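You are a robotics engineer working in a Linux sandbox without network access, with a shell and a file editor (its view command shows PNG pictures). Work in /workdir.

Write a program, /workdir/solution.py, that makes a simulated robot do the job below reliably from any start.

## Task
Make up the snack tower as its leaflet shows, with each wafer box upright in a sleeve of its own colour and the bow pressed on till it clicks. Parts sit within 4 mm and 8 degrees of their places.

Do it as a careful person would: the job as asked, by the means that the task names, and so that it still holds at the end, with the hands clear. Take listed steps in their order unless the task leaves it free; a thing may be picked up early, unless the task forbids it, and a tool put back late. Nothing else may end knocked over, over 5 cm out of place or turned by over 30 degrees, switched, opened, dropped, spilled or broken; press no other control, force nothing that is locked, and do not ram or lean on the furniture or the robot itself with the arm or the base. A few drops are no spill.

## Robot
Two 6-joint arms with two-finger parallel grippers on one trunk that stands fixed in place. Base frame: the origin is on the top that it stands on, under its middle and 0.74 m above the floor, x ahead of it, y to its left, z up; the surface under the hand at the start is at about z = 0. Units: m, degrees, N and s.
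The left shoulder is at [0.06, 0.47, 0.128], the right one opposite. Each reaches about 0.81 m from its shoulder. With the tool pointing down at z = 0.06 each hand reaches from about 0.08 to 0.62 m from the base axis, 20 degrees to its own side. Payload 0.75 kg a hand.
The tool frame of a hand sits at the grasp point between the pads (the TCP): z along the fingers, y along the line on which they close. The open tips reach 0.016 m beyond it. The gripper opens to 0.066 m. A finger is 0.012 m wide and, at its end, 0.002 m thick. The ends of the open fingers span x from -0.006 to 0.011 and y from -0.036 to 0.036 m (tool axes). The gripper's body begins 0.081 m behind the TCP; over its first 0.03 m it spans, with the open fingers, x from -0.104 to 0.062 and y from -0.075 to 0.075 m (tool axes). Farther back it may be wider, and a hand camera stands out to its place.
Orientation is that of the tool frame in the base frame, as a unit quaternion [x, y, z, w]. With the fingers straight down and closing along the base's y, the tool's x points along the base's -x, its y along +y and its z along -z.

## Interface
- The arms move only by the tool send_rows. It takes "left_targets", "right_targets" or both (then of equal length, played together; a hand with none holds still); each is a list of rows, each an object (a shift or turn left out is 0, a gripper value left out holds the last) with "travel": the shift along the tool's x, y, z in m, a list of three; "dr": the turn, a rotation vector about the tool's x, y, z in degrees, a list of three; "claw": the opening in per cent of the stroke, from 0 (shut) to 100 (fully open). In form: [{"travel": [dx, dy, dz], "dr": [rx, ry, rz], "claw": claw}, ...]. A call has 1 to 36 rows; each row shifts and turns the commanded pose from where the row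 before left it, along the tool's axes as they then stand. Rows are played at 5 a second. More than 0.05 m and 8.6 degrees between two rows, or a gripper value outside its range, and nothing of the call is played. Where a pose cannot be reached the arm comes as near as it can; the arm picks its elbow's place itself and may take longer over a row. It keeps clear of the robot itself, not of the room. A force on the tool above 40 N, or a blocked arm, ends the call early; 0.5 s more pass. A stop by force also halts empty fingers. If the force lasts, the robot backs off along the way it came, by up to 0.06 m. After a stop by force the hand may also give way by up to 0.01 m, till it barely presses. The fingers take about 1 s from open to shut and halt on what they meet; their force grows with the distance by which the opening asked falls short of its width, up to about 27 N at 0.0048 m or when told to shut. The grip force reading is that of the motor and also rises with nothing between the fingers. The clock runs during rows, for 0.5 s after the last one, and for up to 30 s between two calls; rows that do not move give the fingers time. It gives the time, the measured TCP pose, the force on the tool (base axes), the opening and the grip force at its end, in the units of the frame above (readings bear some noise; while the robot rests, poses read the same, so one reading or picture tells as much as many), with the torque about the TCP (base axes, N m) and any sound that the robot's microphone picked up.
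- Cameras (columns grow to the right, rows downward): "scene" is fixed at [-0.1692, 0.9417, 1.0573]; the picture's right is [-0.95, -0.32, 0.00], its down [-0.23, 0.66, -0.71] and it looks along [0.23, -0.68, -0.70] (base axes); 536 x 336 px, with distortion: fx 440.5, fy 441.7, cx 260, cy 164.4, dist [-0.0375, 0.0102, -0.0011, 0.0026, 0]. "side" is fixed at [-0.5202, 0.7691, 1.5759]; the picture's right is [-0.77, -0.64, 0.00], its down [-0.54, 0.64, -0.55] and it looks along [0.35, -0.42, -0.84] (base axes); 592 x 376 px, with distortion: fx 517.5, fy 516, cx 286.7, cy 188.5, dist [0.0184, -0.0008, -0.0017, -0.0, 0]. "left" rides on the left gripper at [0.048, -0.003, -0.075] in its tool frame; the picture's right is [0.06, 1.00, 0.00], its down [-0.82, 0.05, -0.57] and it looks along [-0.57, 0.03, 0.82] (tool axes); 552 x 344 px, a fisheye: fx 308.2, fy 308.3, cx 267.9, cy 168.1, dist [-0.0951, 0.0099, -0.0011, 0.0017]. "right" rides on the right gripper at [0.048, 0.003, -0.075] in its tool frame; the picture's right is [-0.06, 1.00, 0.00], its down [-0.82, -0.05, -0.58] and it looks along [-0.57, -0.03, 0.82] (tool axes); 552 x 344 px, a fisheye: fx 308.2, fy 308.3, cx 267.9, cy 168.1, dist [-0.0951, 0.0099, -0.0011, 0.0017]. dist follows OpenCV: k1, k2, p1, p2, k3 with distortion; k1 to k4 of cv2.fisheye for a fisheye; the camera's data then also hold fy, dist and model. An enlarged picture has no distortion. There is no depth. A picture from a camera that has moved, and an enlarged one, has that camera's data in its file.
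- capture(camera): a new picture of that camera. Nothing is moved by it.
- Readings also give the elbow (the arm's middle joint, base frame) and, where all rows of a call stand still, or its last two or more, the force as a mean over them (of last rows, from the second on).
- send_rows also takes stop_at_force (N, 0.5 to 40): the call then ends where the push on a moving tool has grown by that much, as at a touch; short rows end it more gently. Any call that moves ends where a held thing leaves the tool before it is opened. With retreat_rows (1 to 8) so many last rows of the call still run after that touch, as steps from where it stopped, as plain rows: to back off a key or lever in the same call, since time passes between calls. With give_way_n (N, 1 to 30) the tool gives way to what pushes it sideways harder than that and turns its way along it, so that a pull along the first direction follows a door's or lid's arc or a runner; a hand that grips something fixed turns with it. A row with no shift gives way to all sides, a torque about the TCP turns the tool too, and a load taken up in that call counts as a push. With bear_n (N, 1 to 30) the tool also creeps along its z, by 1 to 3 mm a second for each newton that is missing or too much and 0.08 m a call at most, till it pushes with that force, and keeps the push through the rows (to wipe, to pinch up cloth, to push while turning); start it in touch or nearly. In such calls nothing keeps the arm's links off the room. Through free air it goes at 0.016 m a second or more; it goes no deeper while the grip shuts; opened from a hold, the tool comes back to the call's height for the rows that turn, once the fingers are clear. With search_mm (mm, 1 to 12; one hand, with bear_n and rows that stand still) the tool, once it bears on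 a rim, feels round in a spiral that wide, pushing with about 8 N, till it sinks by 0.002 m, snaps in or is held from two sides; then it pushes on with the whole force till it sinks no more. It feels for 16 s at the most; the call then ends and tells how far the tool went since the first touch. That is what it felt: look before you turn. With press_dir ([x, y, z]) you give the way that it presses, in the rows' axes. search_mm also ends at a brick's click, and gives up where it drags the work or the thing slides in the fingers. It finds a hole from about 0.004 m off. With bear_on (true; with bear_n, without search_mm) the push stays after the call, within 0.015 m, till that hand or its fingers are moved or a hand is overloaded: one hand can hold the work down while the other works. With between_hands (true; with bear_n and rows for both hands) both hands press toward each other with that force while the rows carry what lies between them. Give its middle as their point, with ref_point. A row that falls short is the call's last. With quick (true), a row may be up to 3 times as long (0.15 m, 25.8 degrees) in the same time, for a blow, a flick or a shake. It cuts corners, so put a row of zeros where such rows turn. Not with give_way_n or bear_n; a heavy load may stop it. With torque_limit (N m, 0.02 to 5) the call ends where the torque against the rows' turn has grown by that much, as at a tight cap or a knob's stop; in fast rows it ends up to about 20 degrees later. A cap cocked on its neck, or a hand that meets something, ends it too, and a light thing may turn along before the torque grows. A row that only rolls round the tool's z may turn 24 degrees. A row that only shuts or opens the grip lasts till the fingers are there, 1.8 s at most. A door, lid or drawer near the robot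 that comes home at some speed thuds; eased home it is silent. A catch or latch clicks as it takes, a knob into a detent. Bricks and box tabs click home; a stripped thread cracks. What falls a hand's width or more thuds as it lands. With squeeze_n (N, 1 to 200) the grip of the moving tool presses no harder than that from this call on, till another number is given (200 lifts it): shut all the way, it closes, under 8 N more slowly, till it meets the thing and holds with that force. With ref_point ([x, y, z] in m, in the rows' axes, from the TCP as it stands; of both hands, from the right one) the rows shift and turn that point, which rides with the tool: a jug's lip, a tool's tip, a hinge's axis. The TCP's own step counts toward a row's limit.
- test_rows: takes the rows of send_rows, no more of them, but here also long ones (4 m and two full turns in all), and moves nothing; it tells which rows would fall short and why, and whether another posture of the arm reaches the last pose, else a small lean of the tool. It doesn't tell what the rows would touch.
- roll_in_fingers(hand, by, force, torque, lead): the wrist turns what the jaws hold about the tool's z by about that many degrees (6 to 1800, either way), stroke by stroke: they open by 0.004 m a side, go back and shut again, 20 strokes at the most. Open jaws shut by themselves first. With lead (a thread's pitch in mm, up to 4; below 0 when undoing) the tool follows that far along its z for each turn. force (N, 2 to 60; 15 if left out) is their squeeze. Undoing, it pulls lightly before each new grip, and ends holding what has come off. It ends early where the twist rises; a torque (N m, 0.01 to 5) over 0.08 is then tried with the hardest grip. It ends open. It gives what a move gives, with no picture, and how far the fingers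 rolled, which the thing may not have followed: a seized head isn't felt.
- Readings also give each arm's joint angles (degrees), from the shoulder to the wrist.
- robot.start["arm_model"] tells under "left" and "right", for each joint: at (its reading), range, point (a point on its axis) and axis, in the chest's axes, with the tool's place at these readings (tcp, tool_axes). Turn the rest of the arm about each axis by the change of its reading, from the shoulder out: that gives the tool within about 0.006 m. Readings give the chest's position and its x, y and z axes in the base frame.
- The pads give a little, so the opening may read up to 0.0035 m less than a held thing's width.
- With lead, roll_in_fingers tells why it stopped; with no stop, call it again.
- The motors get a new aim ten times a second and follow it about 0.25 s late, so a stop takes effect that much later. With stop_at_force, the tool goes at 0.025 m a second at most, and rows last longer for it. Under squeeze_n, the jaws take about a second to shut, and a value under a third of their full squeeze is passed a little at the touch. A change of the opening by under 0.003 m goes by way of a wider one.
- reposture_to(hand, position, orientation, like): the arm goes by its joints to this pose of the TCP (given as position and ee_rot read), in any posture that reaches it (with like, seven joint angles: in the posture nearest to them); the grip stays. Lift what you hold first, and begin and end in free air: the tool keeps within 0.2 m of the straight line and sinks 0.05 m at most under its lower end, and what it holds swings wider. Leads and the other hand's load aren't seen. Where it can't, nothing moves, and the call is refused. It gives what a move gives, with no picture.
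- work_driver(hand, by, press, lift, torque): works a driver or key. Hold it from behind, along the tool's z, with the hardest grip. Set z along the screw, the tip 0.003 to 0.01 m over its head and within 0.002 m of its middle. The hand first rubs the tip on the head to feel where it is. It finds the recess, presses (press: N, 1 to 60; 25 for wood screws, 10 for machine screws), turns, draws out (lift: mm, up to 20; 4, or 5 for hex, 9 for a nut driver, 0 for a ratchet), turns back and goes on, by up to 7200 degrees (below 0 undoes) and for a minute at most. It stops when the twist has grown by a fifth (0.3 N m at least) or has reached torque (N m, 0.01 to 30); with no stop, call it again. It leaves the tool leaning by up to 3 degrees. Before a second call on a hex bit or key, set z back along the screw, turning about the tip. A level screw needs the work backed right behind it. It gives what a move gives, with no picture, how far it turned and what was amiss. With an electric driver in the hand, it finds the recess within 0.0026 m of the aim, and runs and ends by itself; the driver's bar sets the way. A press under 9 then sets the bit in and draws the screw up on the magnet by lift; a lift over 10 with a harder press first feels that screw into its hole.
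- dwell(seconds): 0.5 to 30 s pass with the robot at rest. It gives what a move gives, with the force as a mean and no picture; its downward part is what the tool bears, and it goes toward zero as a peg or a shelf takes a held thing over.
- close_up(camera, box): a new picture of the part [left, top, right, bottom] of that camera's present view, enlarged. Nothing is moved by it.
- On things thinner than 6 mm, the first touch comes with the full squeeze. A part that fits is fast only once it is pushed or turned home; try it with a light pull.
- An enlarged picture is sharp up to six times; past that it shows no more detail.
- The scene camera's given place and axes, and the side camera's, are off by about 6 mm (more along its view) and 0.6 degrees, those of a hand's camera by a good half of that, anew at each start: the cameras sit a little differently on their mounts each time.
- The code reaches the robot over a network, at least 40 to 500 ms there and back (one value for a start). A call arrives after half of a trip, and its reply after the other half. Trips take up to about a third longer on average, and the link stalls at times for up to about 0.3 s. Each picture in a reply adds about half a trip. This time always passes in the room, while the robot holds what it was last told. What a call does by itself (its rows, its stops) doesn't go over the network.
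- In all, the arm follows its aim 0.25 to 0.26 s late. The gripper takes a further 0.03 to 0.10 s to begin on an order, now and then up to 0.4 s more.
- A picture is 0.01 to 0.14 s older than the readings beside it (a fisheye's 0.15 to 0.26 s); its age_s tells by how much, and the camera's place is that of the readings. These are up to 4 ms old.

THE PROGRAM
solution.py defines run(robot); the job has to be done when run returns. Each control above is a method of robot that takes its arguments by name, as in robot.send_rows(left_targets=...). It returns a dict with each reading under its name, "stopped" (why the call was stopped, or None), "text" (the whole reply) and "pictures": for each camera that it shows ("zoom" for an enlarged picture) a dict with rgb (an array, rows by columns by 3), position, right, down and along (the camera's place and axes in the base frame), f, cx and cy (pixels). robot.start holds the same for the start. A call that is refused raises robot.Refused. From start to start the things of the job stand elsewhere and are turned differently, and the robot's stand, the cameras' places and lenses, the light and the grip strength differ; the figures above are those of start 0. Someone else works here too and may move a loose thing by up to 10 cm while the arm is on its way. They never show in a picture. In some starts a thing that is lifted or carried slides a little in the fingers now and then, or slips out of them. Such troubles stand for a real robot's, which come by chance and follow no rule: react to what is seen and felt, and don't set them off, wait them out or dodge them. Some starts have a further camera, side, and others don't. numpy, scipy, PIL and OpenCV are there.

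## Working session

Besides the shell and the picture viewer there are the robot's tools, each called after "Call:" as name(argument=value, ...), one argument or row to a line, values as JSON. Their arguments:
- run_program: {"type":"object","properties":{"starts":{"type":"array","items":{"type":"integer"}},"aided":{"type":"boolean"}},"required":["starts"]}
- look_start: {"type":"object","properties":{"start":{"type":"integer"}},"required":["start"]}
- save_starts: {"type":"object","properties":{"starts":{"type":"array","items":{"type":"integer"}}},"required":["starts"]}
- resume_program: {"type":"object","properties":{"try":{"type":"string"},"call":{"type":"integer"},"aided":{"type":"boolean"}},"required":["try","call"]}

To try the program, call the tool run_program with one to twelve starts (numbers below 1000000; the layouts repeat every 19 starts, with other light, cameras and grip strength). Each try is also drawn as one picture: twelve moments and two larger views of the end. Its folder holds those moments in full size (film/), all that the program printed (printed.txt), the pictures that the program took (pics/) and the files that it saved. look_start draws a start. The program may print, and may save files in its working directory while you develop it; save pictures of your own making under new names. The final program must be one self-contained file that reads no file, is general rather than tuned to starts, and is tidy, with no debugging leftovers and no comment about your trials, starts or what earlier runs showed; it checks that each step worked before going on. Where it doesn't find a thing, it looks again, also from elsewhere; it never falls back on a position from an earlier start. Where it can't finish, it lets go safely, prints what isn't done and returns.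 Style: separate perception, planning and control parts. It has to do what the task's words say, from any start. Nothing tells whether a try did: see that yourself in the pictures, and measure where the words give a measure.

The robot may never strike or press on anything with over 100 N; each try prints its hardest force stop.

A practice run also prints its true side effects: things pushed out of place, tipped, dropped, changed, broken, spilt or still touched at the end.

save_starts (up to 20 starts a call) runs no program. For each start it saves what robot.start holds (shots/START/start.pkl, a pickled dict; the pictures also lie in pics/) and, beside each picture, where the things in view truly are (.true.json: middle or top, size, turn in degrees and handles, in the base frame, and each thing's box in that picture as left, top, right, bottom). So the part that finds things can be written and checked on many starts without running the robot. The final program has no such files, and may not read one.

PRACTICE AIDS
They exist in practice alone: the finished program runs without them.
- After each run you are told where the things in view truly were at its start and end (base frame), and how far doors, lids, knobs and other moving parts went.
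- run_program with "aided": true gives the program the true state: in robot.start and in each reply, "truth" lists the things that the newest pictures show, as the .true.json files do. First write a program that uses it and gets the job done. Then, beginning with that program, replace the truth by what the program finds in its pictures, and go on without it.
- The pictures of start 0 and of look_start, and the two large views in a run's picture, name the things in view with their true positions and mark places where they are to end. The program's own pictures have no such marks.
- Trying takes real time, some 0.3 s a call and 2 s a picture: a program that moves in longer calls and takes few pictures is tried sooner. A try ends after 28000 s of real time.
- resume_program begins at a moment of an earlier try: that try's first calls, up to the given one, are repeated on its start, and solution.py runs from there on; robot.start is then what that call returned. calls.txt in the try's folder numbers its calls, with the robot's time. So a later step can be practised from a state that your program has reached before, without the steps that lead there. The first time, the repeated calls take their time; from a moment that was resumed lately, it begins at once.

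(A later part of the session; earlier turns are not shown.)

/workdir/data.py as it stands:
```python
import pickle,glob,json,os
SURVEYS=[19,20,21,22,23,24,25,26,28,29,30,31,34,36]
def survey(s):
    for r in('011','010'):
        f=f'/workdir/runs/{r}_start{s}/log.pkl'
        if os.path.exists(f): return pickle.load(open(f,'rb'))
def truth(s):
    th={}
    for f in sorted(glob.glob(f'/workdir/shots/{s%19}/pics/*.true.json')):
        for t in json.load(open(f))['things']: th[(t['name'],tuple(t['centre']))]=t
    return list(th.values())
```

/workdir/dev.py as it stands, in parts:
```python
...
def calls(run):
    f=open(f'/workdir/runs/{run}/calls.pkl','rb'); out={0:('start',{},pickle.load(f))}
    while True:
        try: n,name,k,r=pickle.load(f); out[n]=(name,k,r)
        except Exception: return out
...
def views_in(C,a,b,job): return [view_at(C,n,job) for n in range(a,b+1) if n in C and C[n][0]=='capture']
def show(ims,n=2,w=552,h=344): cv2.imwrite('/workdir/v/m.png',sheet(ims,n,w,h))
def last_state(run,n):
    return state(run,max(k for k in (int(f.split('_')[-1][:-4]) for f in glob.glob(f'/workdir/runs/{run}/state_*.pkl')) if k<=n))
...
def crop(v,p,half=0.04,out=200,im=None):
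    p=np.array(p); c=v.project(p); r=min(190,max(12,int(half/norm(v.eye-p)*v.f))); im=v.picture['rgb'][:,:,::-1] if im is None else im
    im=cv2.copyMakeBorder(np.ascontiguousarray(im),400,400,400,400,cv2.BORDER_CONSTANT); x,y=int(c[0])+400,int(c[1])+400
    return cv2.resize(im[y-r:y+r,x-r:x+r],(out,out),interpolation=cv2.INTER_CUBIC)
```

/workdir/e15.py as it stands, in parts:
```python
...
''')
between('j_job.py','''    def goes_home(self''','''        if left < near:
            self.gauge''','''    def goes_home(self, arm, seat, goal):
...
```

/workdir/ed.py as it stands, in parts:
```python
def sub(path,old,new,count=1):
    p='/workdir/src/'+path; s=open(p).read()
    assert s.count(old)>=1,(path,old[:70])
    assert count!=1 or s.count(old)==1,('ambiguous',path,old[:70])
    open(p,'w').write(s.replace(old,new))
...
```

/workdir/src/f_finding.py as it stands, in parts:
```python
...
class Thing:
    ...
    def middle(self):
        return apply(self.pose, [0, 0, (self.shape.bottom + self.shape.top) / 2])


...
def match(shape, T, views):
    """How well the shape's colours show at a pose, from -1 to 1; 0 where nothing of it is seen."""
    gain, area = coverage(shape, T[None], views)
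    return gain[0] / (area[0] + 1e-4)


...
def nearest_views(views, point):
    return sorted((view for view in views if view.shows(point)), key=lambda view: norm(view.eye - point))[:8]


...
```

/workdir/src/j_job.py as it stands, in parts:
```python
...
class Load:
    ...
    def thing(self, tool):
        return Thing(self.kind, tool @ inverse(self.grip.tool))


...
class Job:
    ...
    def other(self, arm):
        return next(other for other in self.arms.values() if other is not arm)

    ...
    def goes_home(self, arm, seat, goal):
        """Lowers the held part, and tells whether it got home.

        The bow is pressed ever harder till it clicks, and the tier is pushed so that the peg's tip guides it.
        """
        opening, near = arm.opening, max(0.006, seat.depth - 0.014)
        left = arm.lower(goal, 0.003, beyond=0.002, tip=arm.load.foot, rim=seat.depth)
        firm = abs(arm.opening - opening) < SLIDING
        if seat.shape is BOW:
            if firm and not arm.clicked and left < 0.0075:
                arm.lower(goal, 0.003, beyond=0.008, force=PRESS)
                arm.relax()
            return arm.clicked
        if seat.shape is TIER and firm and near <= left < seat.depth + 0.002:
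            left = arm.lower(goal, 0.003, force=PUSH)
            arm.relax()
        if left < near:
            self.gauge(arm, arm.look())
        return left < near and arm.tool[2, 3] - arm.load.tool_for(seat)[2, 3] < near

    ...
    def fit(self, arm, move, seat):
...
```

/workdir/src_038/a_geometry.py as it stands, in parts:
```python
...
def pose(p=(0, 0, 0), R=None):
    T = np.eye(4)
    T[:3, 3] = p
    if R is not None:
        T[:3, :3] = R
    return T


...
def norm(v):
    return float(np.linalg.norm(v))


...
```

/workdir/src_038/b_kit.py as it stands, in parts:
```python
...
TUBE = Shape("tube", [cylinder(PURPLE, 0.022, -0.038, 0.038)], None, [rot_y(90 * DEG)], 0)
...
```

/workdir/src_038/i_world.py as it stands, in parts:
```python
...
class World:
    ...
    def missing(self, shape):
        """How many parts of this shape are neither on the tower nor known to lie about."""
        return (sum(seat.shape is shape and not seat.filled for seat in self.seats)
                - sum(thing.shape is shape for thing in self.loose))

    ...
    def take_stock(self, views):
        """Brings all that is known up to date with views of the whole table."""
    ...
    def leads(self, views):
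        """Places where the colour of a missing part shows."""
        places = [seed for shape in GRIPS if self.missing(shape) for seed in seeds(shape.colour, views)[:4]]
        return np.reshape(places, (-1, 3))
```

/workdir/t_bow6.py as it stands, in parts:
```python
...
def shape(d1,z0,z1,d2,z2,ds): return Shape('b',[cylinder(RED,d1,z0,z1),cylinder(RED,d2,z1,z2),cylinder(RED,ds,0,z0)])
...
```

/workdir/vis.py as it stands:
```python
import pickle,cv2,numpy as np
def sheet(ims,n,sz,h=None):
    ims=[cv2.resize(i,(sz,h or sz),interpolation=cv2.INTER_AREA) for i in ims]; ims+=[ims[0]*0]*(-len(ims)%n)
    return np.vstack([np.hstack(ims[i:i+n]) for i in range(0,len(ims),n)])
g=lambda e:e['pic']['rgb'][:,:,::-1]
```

View /workdir/v/m.png

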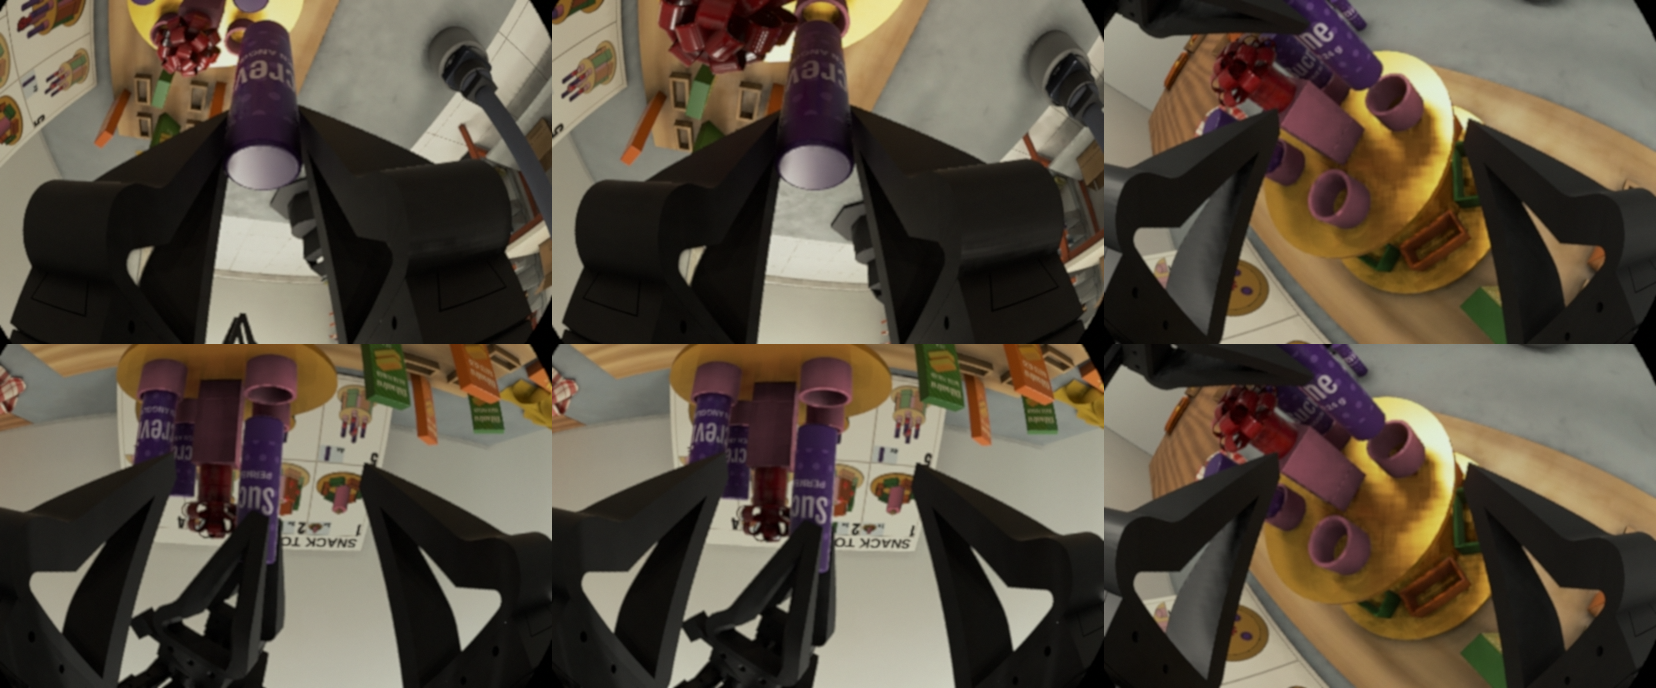

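```bash
cd /workdir; cat src/f_finding.py
```

```text
# ======================================================================
# Perception: finding the things on the table
# ======================================================================

TABLE = np.arange(-0.14, 0.68, 0.008), np.arange(-0.56, 0.56, 0.008), (0.012, 0.04)


@dataclass(eq=False)
class Thing:
    shape: Shape
    pose: np.ndarray
    inspected: bool = False
    barred: frozenset = frozenset()  # the pairs of an arm and a grip that did not get to it

    @property
    def solids(self):
        return self.shape.at(self.pose)

    @property
    def lying(self):
        return self.pose[2, 2] < 0.8

    @property
    def doubtful(self):
        return self.lying and not self.inspected

    @property
    def middle(self):
        return apply(self.pose, [0, 0, (self.shape.bottom + self.shape.top) / 2])


def solids_of(things):
    return [solid for thing in things for solid in thing.solids]


def distance_from(solids, points):
    return np.min([solid.distance(points) for solid in solids] or [np.ones(len(points))], axis=0)


def match(shape, T, views):
    """How well the shape's colours show at a pose, from -1 to 1; 0 where nothing of it is seen."""
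    gain, area = coverage(shape, T[None], views)
    return gain[0] / (area[0] + 1e-4)


def open_match(thing, views, others):
    """Like match, but only for faces that no other thing hides; one seen at a slant may mirror and counts less."""
    points, normals = apply(thing.pose, thing.shape.points), thing.shape.normals @ thing.pose[:3, :3].T
    solids, gain, area = thing.solids + solids_of(other for other in others if other is not thing), 0.0, 1e-4
    for view in views:
        rays = unit(points - view.eye)
        shows = cast(solids, view.eye, rays)[0] > np.linalg.norm(points - view.eye, axis=1) - 0.002
        evidence = view.evidence_for(thing.shape.colours, view.project(points))
        weighted = shows * np.maximum(-(rays * normals).sum(1), 0) * -(rays * unit(normals)).sum(1) * evidence
        gain, area = gain + weighted.sum(), area + np.abs(weighted).sum()
    return gain / area


def votes(colour, points, views):
    """For each point, how far the views agree that it has this colour."""
    total, count = np.full(len(points), -0.1), 0.7
    for view in views:
        evidence = view.evidence_for(colour, view.project(points)) * view.shows(points)
        total, count = total + evidence, count + np.abs(evidence)
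    return total / count


def seeds(colour, views, space=TABLE):
    """Places in a grid where something of this colour may be, the likeliest first."""
    points = grid(*space)
    score = votes(colour, points, views).reshape([len(axis) for axis in space])
    score = ndimage.gaussian_filter(np.maximum(score + 0.1, 0), (1.3, 1.3, 0))
    peaks = (score == ndimage.maximum_filter(score, (4, 4, 3))) & (score > 0.04)
    return points[peaks.ravel()][np.argsort(-score[peaks])][:30]


def redness(view):
    """1 where a view shows red, even in deep shade, and -1 where it shows something else."""
    lightness, a, b = np.float32(view.lab).transpose(2, 0, 1) / LEVELS
    red = band(np.degrees(np.arctan2(b, a)), 10, 48, 10) * band(a / (lightness + 16), 0.17, 9, 0.15)
    red = cv2.morphologyEx(red, cv2.MORPH_CLOSE, np.ones((5, 5), np.uint8))
    return np.float32(2 * np.maximum(red, small_holes(red > 0.5)) - 1) * view.seen


def outline_match(thing, view, evidence):
    """Slides a thing's outline to where it takes in most evidence; gives that as an area, and the middle's pixel."""
    grain, mask = norm(view.eye - thing.middle) / view.f, view.cover(thing.solids)
    left, top, width, height = cv2.boundingRect(mask)
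    slack = int(0.018 / grain)
    window = np.pad(evidence, slack)[top:top + height + 2 * slack, left:left + width + 2 * slack]
    gains = cv2.matchTemplate(window, np.float32(mask[top:top + height, left:left + width]), cv2.TM_CCORR)
    _, gain, _, shift = cv2.minMaxLoc(gains)
    return gain * grain ** 2, *(view.project(thing.middle) + shift - slack)


def triangulated(near, views, pixels, weights):
    """The point near a guess that the views show at these pixels."""
    def errors(point):
        return np.r_[np.ravel(weights * ([view.project(point) for view in views] - pixels)), (point - near) / 0.02]
    return least_squares(errors, near, loss="soft_l1", x_scale=0.01).x


def bow_pose(near, views):
    """The pose of the bow near a point and above the table; its outline tells which way the stem points."""
    attitudes = [(0, 0), (180, 0), *itertools.product((45, 70, 90, 110, 135, 157), range(0, 360, 15))]
    centred = [pose(R=rot_z(yaw * DEG) @ rot_y(tilt * DEG)) @ pose(-UP * BOW.top / 2) for tilt, yaw in attitudes]
    matches = np.array([[outline_match(Thing(BOW, shifted(T, near)), view, evidence) for T in centred]
                        for view in views for evidence in [redness(view)]])
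    order = np.argsort(-matches[..., 0].mean(0) * [0.97 if tilt else 1 for tilt, _ in attitudes])
    weights, pixels = np.maximum(matches[..., :1], 0) / BOW.top ** 2, matches[..., 1:]
    poses = [shifted(centred[k], triangulated(near, views, pixels[:, k], weights[:, k])) for k in order[:12]]
    return next((T for T in poses if apply(T, BOW.corners)[:, 2].min() > -0.006), poses[0])


def resting_poses(shape, seed, views):
    """For each way in which the shape can rest, its best pose near a seed."""
    shifts = np.arange(-2, 3) * 0.009
    for R in shape.rests:
        period = shape.period if R[2, 2] > 0.99 else np.pi
        steps = grid(shifts, shifts, [0], [0], [0], np.arange(0, period + 1e-6, 16 * DEG))
        centred = seed[:2] - R[:2, 2] * (shape.bottom + shape.top) / 2
        T = best_of(shape, nudged_many(shape.resting(R, centred, BOARD_TOP / 2), steps), views)
        yield climb(shape, T, views, doubt(0.005, 8, 0.003, 0 if R[2, 2] > 0.99 else 5))[0]


def tumbled_poses(shape, seed, views):
    """The best poses near a seed for a part that may lie in any way but upside down."""
    steps = np.c_[RANDOM.normal(size=(4000, 3)) * 0.01, Rotation.from_quat(RANDOM.normal(size=(4000, 4))).as_rotvec()]
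    poses = nudged_many(pose(seed), steps) @ pose(-UP * (shape.bottom + shape.top) / 2)
    for T in ranked(shape, poses[poses[:, 2, 2] > -0.2], views)[:5]:
        yield climb(shape, T, views, doubt(0.006, 12), 8)[0]


def refit(thing, views, others, height=0.002):
    """Fits a thing that is roughly known; one that stands upright is kept so, and near its height."""
    near = [other for other in others
            if norm(other.middle - thing.middle) < 0.2 and other.shape not in (BOARD, LEAFLET)]
    upright = thing.pose[2, 2] > 0.998
    spread = doubt(0.005, 8, height, 0.4) if upright else doubt(0.005, 8, 0.002, 5)
    return fit_edges(shape_edges(thing.shape, solids_of(near)), thing.pose, views, spread, (6, 4, 2),
                     levelled(thing.pose) if upright else None)


def nearest_views(views, point):
    return sorted((view for view in views if view.shows(point)), key=lambda view: norm(view.eye - point))[:8]


def undazzled(thing, views):
    """The views in which no glare washes out what shows of the thing."""
    points = apply(thing.pose, thing.shape.points)
    return [view for view in views for shown in [points[view.shows(points)]]
            if view.glare[view.index(view.project(shown))].sum() <= 0.15 * len(shown)]


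def confirm(thing, views, others, height=0.002):
    """The thing as the views show it near its known pose, or None; under glare its outline has to do."""
    others, clear = [other for other in others if other is not thing], undazzled(thing, views)
    views = clear or views
    if thing.shape is BOW and len(nearest_views(views, thing.middle)) > 1:
        thing, starts = replace(thing, inspected=False), [bow_pose(thing.middle, nearest_views(views, thing.middle))]
    else:
        turn_shows = thing.shape.period > 0 or thing.lying
        spreads = doubt(0.003, 4 * turn_shows, 0, 0), doubt(0.008, 12 * turn_shows, 0, 0)
        starts = [thing.pose] + [climb(thing.shape, thing.pose, views, spread, 7, 80)[0] for spread in spreads]
    fit = max((refit(replace(thing, pose=T), views, others, height) for T in starts), key=lambda fit: fit.quality)
    seen = replace(thing, pose=fit.pose)
    coloured = fit.quality + 0.4 * open_match(seen, views, others) > 0.5
    return seen if fit.quality > 0.3 and (coloured or not clear) else None


def part_near(shape, seed, views, known, rough_poses):
    """The thing of this shape that at least two views show near a seed, or None."""
    views = nearest_views(views, seed)
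    if len(views) < 2:
        return None
    starts = [bow_pose(seed, views)] if shape is BOW else rough_poses(shape, seed, views)
    fit = max((refit(Thing(shape, T), views, known) for T in starts),
              key=lambda fit: fit.quality * coverage(shape, fit.pose[None], views)[0][0])
    return Thing(shape, fit.pose) if fit.quality > 0.33 and match(shape, fit.pose, views) > 0.3 else None


def find_parts(shape, count, views, known, space=TABLE, rough_poses=resting_poses):
    """Up to `count` more things of this shape; what they cover is taken out of the views' evidence."""
    found, tried = [], np.empty((0, 3))
    for _ in range(count + 6):
        fresh = [seed for seed in (seeds(shape.colour, views, space) if len(found) < count else [])
                 if distance_from(solids_of(known + found), seed) > 0.002
                 and np.all(np.linalg.norm(tried - seed, axis=1) > 0.02)]
        if not fresh:
            break
        thing = part_near(shape, fresh[0], views, known + found, rough_poses)
        if thing:
            found.append(thing)
            for view in views:
                view.explain(thing.solids)
        else:
            tried = np.vstack([tried, fresh[0]])
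    return found


def print_balance(thing, views):
    """From 1, where the white print lies toward the upper end of the thing's pose, to -1 for the other end."""
    if thing.shape is TUBE:
        angle, z = grid(np.arange(36) * 10 * DEG, np.linspace(0.002, 0.011, 7)).T
        normals = np.c_[np.cos(angle), np.sin(angle), 0 * z]
        points = 0.011 * normals + np.outer(z, UP)
    else:
        points = grid([-0.008, 0.008], np.linspace(-0.017, 0.017, 18), np.linspace(0.02, 0.038, 12))
        normals = points * [1 / 0.008, 0, 0]
    totals = np.zeros(2)
    for view in views:
        lightness = np.float32(view.lab[..., 0]) / LEVELS
        strokes = cv2.morphologyEx(lightness, cv2.MORPH_TOPHAT, np.ones((9, 9), np.uint8)) / (lightness + 20)
        ends = [apply(thing.pose, points * [1, 1, sign]) for sign in (1, -1)]
        facing = (unit(view.eye - ends[0]) * (normals @ thing.pose[:3, :3].T)).sum(1)
        weight = np.maximum(facing - 0.3, 0) * view.shows(ends[0]) * view.shows(ends[1])
        totals += [weight @ np.maximum(strokes[view.index(view.project(end))] - 0.03, 0) for end in ends]
    return (totals[0] - totals[1]) / (totals.sum() + 0.3)


def peg_turn(base, views):
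    """The base looks the same every 120 degrees but for its square peg; gives the pose in which that fits too."""
    def quality(T):
        edges = shape_edges(PEG, BASE.at(T))
        return sum(fit_edges(edges, T, [view], doubt(0.002, 0.5), (4, 2)).quality for view in views)

    return max((base @ pose(R=rot_z(k * 120 * DEG)) for k in range(3)), key=quality)


def level_ground(views, board, standing):
    """Spots on the board and the table near it: x, y, z and the radius of the level ground around each."""
    xs, ys = np.arange(-0.32, 0.33, 0.01), np.arange(-0.48, 0.49, 0.01)
    local = grid(xs, ys, [0])
    on_board = np.all(np.abs(local[:, :2]) < PLANK.half[:2], axis=1)
    local[on_board, 2] = BOARD_TOP
    points = apply(board.pose, local)
    bare = np.where(on_board, votes(WOOD, points, views), votes(GREY, points, views)) > 0
    bare |= distance_from(solids_of(standing), points + UP * 0.02) < 0.02
    bare &= (distance_from(HOLDERS, local + UP * 0.005) > 0.005) & (points[:, 0] > 0)
    radius = sum(ndimage.distance_transform_edt(np.pad((bare & side).reshape(len(xs), -1), 1))[1:-1, 1:-1]
                 for side in (on_board, ~on_board)).ravel() * 0.01 - 0.005
    return np.c_[points, radius][radius > 0.02]


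def held_edges(shape, around_it):
    """A source of edges for fit_edges, without those that other solids hide or back with the same colour."""
    alike = [replace(solid, half=solid.half + 0.004, wall=0.0) for solid in around_it if solid.colour == shape.colour]
    hiding = [replace(solid, half=solid.half + 0.002 * (solid.colour == RED)) for solid in around_it
              if shape.colour == PURPLE and solid.colour in (RED, PINK)]

    def edges(view, T):
        points, directions, colours = shape_edges(shape, hiding)(view, T)
        backed = np.isfinite([solid.hit(view.eye, unit(points - view.eye)) for solid in alike]).any(0)
        keep = ~(backed & (colours == shape.colour).any(1) & (colours == ANY).any(1))
        return points[keep], directions[keep], colours[keep]
    return edges


def find_held(shape, slip, views, around_it, spread):
    """How a held part has shifted in the fingers; all is given in the tool's axes.

    It is first looked for within the spread of its last slip, and then ever farther along and round the pads.
    """
    edges = held_edges(shape, around_it)
    best = fit_edges(edges, slip, views, spread, (10, 6, 3, 2))
    for size, enough in ((1, 0.7), (3, 0.45)):
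        if best.quality < enough:
            wide = np.maximum(spread, size * np.array([0.004, 0, 0.004, 0, 6 * DEG, 0]))
            start = climb(shape, slip, views, wide, rounds=8 + size, count=100 * size)[0]
            fit = fit_edges(edges, start, views, wide, (10, 6, 3, 2), slip)
            best = fit if fit.quality > best.quality + 0.1 and fit.samples > 0.7 * best.samples else best
    return best


def find_stem(grip, slip, prior, views, around_it):
    """Refines the shift of a held bow on its stem, whose outline is sharper than that of its loops."""
    stem, loops = Shape("stem", [STEM]).moved(inverse(grip)), LOOPS.moved(inverse(grip))

    def edges(view, T):
        return shape_edges(stem, [loops.moved(T), *around_it])(view, T)
    return fit_edges(edges, slip, views, doubt(0.004, 3), (12, 8, 4, 2), prior, ribbon_grain=0)


def find_board(views, base):
    x, y = base.pose[:2, 3]
    poses = level_poses(x + np.arange(-0.16, 0.16, 0.02), y + np.arange(-0.16, 0.16, 0.02), 0, np.radians([-10, 0, 10]))
    T, _ = climb(BOARD, best_of(BOARD, poses, views[::2]), views[::2], doubt(0.012, 4, 0, 0))
    return fit_edges(shape_edges(Shape("plank", [PLANK])), T, views, doubt(0.02, 4, 1e-4, 0.01), (12, 6, 3))


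def find_leaflet(views):
    poses = level_poses(np.arange(0.3, 0.75, 0.015), np.arange(-0.3, 0.3, 0.015), 0, np.radians([-15, 0, 15]))
    T, _ = climb(LEAFLET, best_of(LEAFLET, poses, views), views, doubt(0.008, 5, 0, 0), rounds=10)
    face = Shape("card", [block(ANY, (0.3, 0.42), -0.002, 0, (0.15, 0)).moved(CARD), DRAWINGS[0]])
    return fit_edges(shape_edges(face), T, views, doubt(0.01, 3, 1e-4, 0.01), (6, 3))
```

```bash
cd /workdir; export OMP_NUM_THREADS=1 OPENBLAS_NUM_THREADS=1; cp -r src src_043; cat ed.py; python3 - <<'E'
from ed import *
sub('f_finding.py','''    """The thing of this shape that at least two views show near a seed, or None."""''','''    """A thing of this shape, not yet known, that at least two views show near a seed; or None."""''')
sub('f_finding.py','''    return Thing(shape, fit.pose) if fit.quality > 0.33 and match(shape, fit.pose, views) > 0.3 else None
''','''    thing = Thing(shape, fit.pose)
    new = all(norm(thing.middle - other.middle) > 0.012 for other in known if other.shape is shape)
    return thing if new and fit.quality > 0.33 and match(shape, fit.pose, views) > 0.3 else None
''')
sub('j_job.py','max(0.006, seat.depth - 0.014)','max(0.006, seat.depth - 0.012)')
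E
cat > t_dup.py <<'E'
exec(open('/workdir/dev.py').read())
run='043_start173'; C=calls(run); job=last_state(run,797)
w=job.world
print([ (t.shape.name,np.round(t.middle*1e3)) for t in w.loose]); print([s.filled for s in w.seats])
w.loose=[t for t in w.loose if t.middle[2]<0.15]
views=views_in(C,735,797,job); print(len(views))
pn=part_near
def part_near(shape,seed,v,k,r):
    t=pn(shape,seed,v,k,r); print(shape.name,np.round(seed*1e3),len(nearest_views(v,seed)),t and np.round(t.middle*1e3)); return t
w.take_stock(views)
print([ (t.shape.name,np.round(t.middle*1e3)) for t in w.loose], w.missing(TUBE), w.leads(views))
p=np.array([.195,-.192,.017])
show([crop(v,p,0.07,300) for v in nearest_views(views,p)],4,300,300)
E
python3 t_dup.py
```

```text
def sub(path,old,new,count=1):
    p='/workdir/src/'+path; s=open(p).read()
    assert s.count(old)>=1,(path,old[:70])
    assert count!=1 or s.count(old)==1,('ambiguous',path,old[:70])
    open(p,'w').write(s.replace(old,new))
def between(path,a,b,new):
    p='/workdir/src/'+path; s=open(p).read(); i=s.index(a); j=s.index(b,i) if b else len(s)
    open(p,'w').write(s[:i]+new+s[j:])
[('green box', array([408., 278.,  56.])), ('green box', array([143., 284.,  48.])), ('green box', array([405., 133.,  56.])), ('orange box', array([345., 406.,  10.])), ('orange box', array([334., 199.,  56.])), ('orange box', array([496., 237.,  56.])), ('tube', array([ 160., -247.,   38.])), ('tube', array([326., -42., 162.]))]
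[False, False, False, False, False, False, np.True_, True, np.True_, False, False, np.True_]
18
[('green box', array([408., 278.,  56.])), ('green box', array([143., 284.,  48.])), ('green box', array([405., 132.,  56.])), ('orange box', array([345., 406.,  10.])), ('orange box', array([334., 199.,  56.])), ('orange box', array([496., 237.,  56.])), ('tube', array([ 160., -247.,   38.])), ('tube', array([326., -43., 162.]))] 0 []
```

```bash
cd /workdir; export OMP_NUM_THREADS=1 OPENBLAS_NUM_THREADS=1; grep -E "next_move|check_seated" runs/043_start173/log.txt | cut -c1-200 | head; cat > t_dup.py <<'E'
exec(open('/workdir/dev.py').read())
run='043_start173'; C=calls(run); job=last_state(run,797)
w=job.world
for s in w.seats[6:]: print(s.shape.name,s.filled,np.round(s.pose[:3,3]*1e3))
w.loose=[t for t in w.loose if t.middle[2]<0.15]
views=views_in(C,735,797,job); print(len(views))
pn=part_near
def part_near(shape,seed,v,k,r):
    t=pn(shape,seed,v,k,r); print(shape.name,np.round(seed*1e3),len(nearest_views(v,seed)),t and np.round(t.middle*1e3)); return t
cf=confirm
def confirm(t,*a):
    r=cf(t,*a); print('confirm',t.shape.name,np.round(t.middle*1e3),r and np.round(r.middle*1e3)); return r
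w.take_stock(views)
print([ (t.shape.name,np.round(t.middle*1e3)) for t in w.loose], w.missing(TUBE), w.leads(views))
E
python3 t_dup.py
```

```text
#102 t160 c18 next_move ==== right up[421.4 -206.4 45.5] w28 lean18 cost0.8 -> [360.5 -8.3 117.9] seat
#150 t243 c21 check_seated q0.59 n231 miss [-0.7 -0.1 -0.5] TRUE upper tier [353.0 -12.0 156.0] y-176.0 t0
#150 t243 c22 next_move ==== left bo[599.1 330.4 23.0] w40 lean-24 cost0.9 -> [359.3 -9.3 183.3] seat
#178 t279 c23 next_move ==== left bo[591.6 332.4 23.0] w40 lean24 cost1.0 -> [359.3 -9.3 183.3] seat
#222 t358 c27 next_move ==== right tu[376.9 -325.2 38.0] w22 lean-9 cost0.6 -> [333.2 -43.7 160.3] seat
#319 t496 c37 next_move ==== right tu[207.4 -324.0 38.0] w22 lean7 cost0.9 -> [328.8 -43.6 162.4] seat
#356 t543 c38 check_seated q0.58 n36 miss [2.8 0.5 -1.7] TRUE sweet tube [323.0 -47.0 162.0] y-116.0 t0
#356 t543 c39 next_move ==== right tu[376.9 -324.2 38.0] w22 lean-17 cost1.4 -> [394.1 -41.9 162.4] seat
#407 t596 c41 check_seated q0.41 n39 miss [-0.3 1.2 -0.4] TRUE sweet tube [389.0 -43.0 162.0] y-61.0 t0
#407 t596 c41 next_move ==== right tu[231.4 -213.0 47.0] w22 lean-17 cost3.3 -> [326.7 20.0 163.7] seat
upper tier True [359.  -8. 120.]
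bow True [359.  -9. 183.]
tube True [394. -40. 163.]
tube False [390.  27. 163.]
tube False [324.  23. 163.]
tube True [328. -44. 163.]
18
confirm green box [408. 278.  56.] [408. 278.  57.]
confirm green box [143. 284.  48.] [143. 284.  47.]
confirm green box [405. 133.  56.] [405. 132.  55.]
confirm orange box [345. 406.  10.] [345. 406.   8.]
confirm orange box [334. 199.  56.] [334. 199.  56.]
confirm orange box [496. 237.  56.] [496. 237.  58.]
confirm tube [ 160. -247.   38.] [ 160. -247.   38.]
confirm tube [390.  27. 163.] None
confirm tube [324.  23. 163.] [326. -43. 162.]
[('green box', array([408., 278.,  56.])), ('green box', array([143., 284.,  48.])), ('green box', array([405., 132.,  56.])), ('orange box', array([345., 406.,  10.])), ('orange box', array([334., 199.,  56.])), ('orange box', array([496., 237.,  56.])), ('tube', array([ 160., -247.,   38.])), ('tube', array([326., -43., 162.]))] 0 []
```

```bash
cd /workdir; export OMP_NUM_THREADS=1 OPENBLAS_NUM_THREADS=1; python3 - <<'E'
from ed import *
sub('f_finding.py','''    thing = Thing(shape, fit.pose)
    new = all(norm(thing.middle - other.middle) > 0.012 for other in known if other.shape is shape)
    return thing if new and fit.quality > 0.33 and match(shape, fit.pose, views) > 0.3 else None
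''','''    seen = Thing(shape, fit.pose)
    return seen if fit.quality > 0.33 and match(shape, fit.pose, views) > 0.3 and not repeats(seen, known) else None
''')
sub('f_finding.py','''    return seen if fit.quality > 0.3 and (coloured or not clear) else None
''','''    return seen if fit.quality > 0.3 and (coloured or not clear) and not repeats(seen, others) else None
''')
sub('f_finding.py','''def match(shape, T, views):''','''def repeats(thing, others):
    """Whether a thing is only one of these others seen once more."""
    return any(other.shape is thing.shape and norm(other.middle - thing.middle) < 0.012 for other in others)


def match(shape, T, views):''')
E
python3 t_dup.py; cat src/[a-y]_*.py > solution.py; python3 -m py_compile solution.py; python3 lint.py; awk 'length>120' solution.py; wc -l solution.py
```

```text
upper tier True [359.  -8. 120.]
bow True [359.  -9. 183.]
tube True [394. -40. 163.]
tube False [390.  27. 163.]
tube False [324.  23. 163.]
tube True [328. -44. 163.]
18
confirm green box [408. 278.  56.] [408. 278.  57.]
confirm green box [143. 284.  48.] [143. 284.  47.]
confirm green box [405. 133.  56.] [405. 132.  55.]
confirm orange box [345. 406.  10.] [345. 406.   8.]
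confirm orange box [334. 199.  56.] [334. 199.  56.]
confirm orange box [496. 237.  56.] [496. 237.  58.]
confirm tube [ 160. -247.   38.] [ 160. -247.   38.]
confirm tube [390.  27. 163.] None
confirm tube [324.  23. 163.] None
tube [ 196. -192.   12.] 8 [ 195. -192.   16.]
[('green box', array([408., 278.,  56.])), ('green box', array([143., 284.,  48.])), ('green box', array([405., 132.,  56.])), ('orange box', array([345., 406.,  10.])), ('orange box', array([334., 199.,  56.])), ('orange box', array([496., 237.,  56.])), ('tube', array([ 160., -247.,   38.])), ('tube', array([ 195., -192.,   17.]))] 0 []
unused def run
2521 solution.py
```

```bash
cd /workdir; cp solution.py solution_044.py; rm -rf src_044; cp -r src src_044; df -h /workdir | tail -1
```

```text
/dev/vda        252G  6.8G   75G   9% /
```

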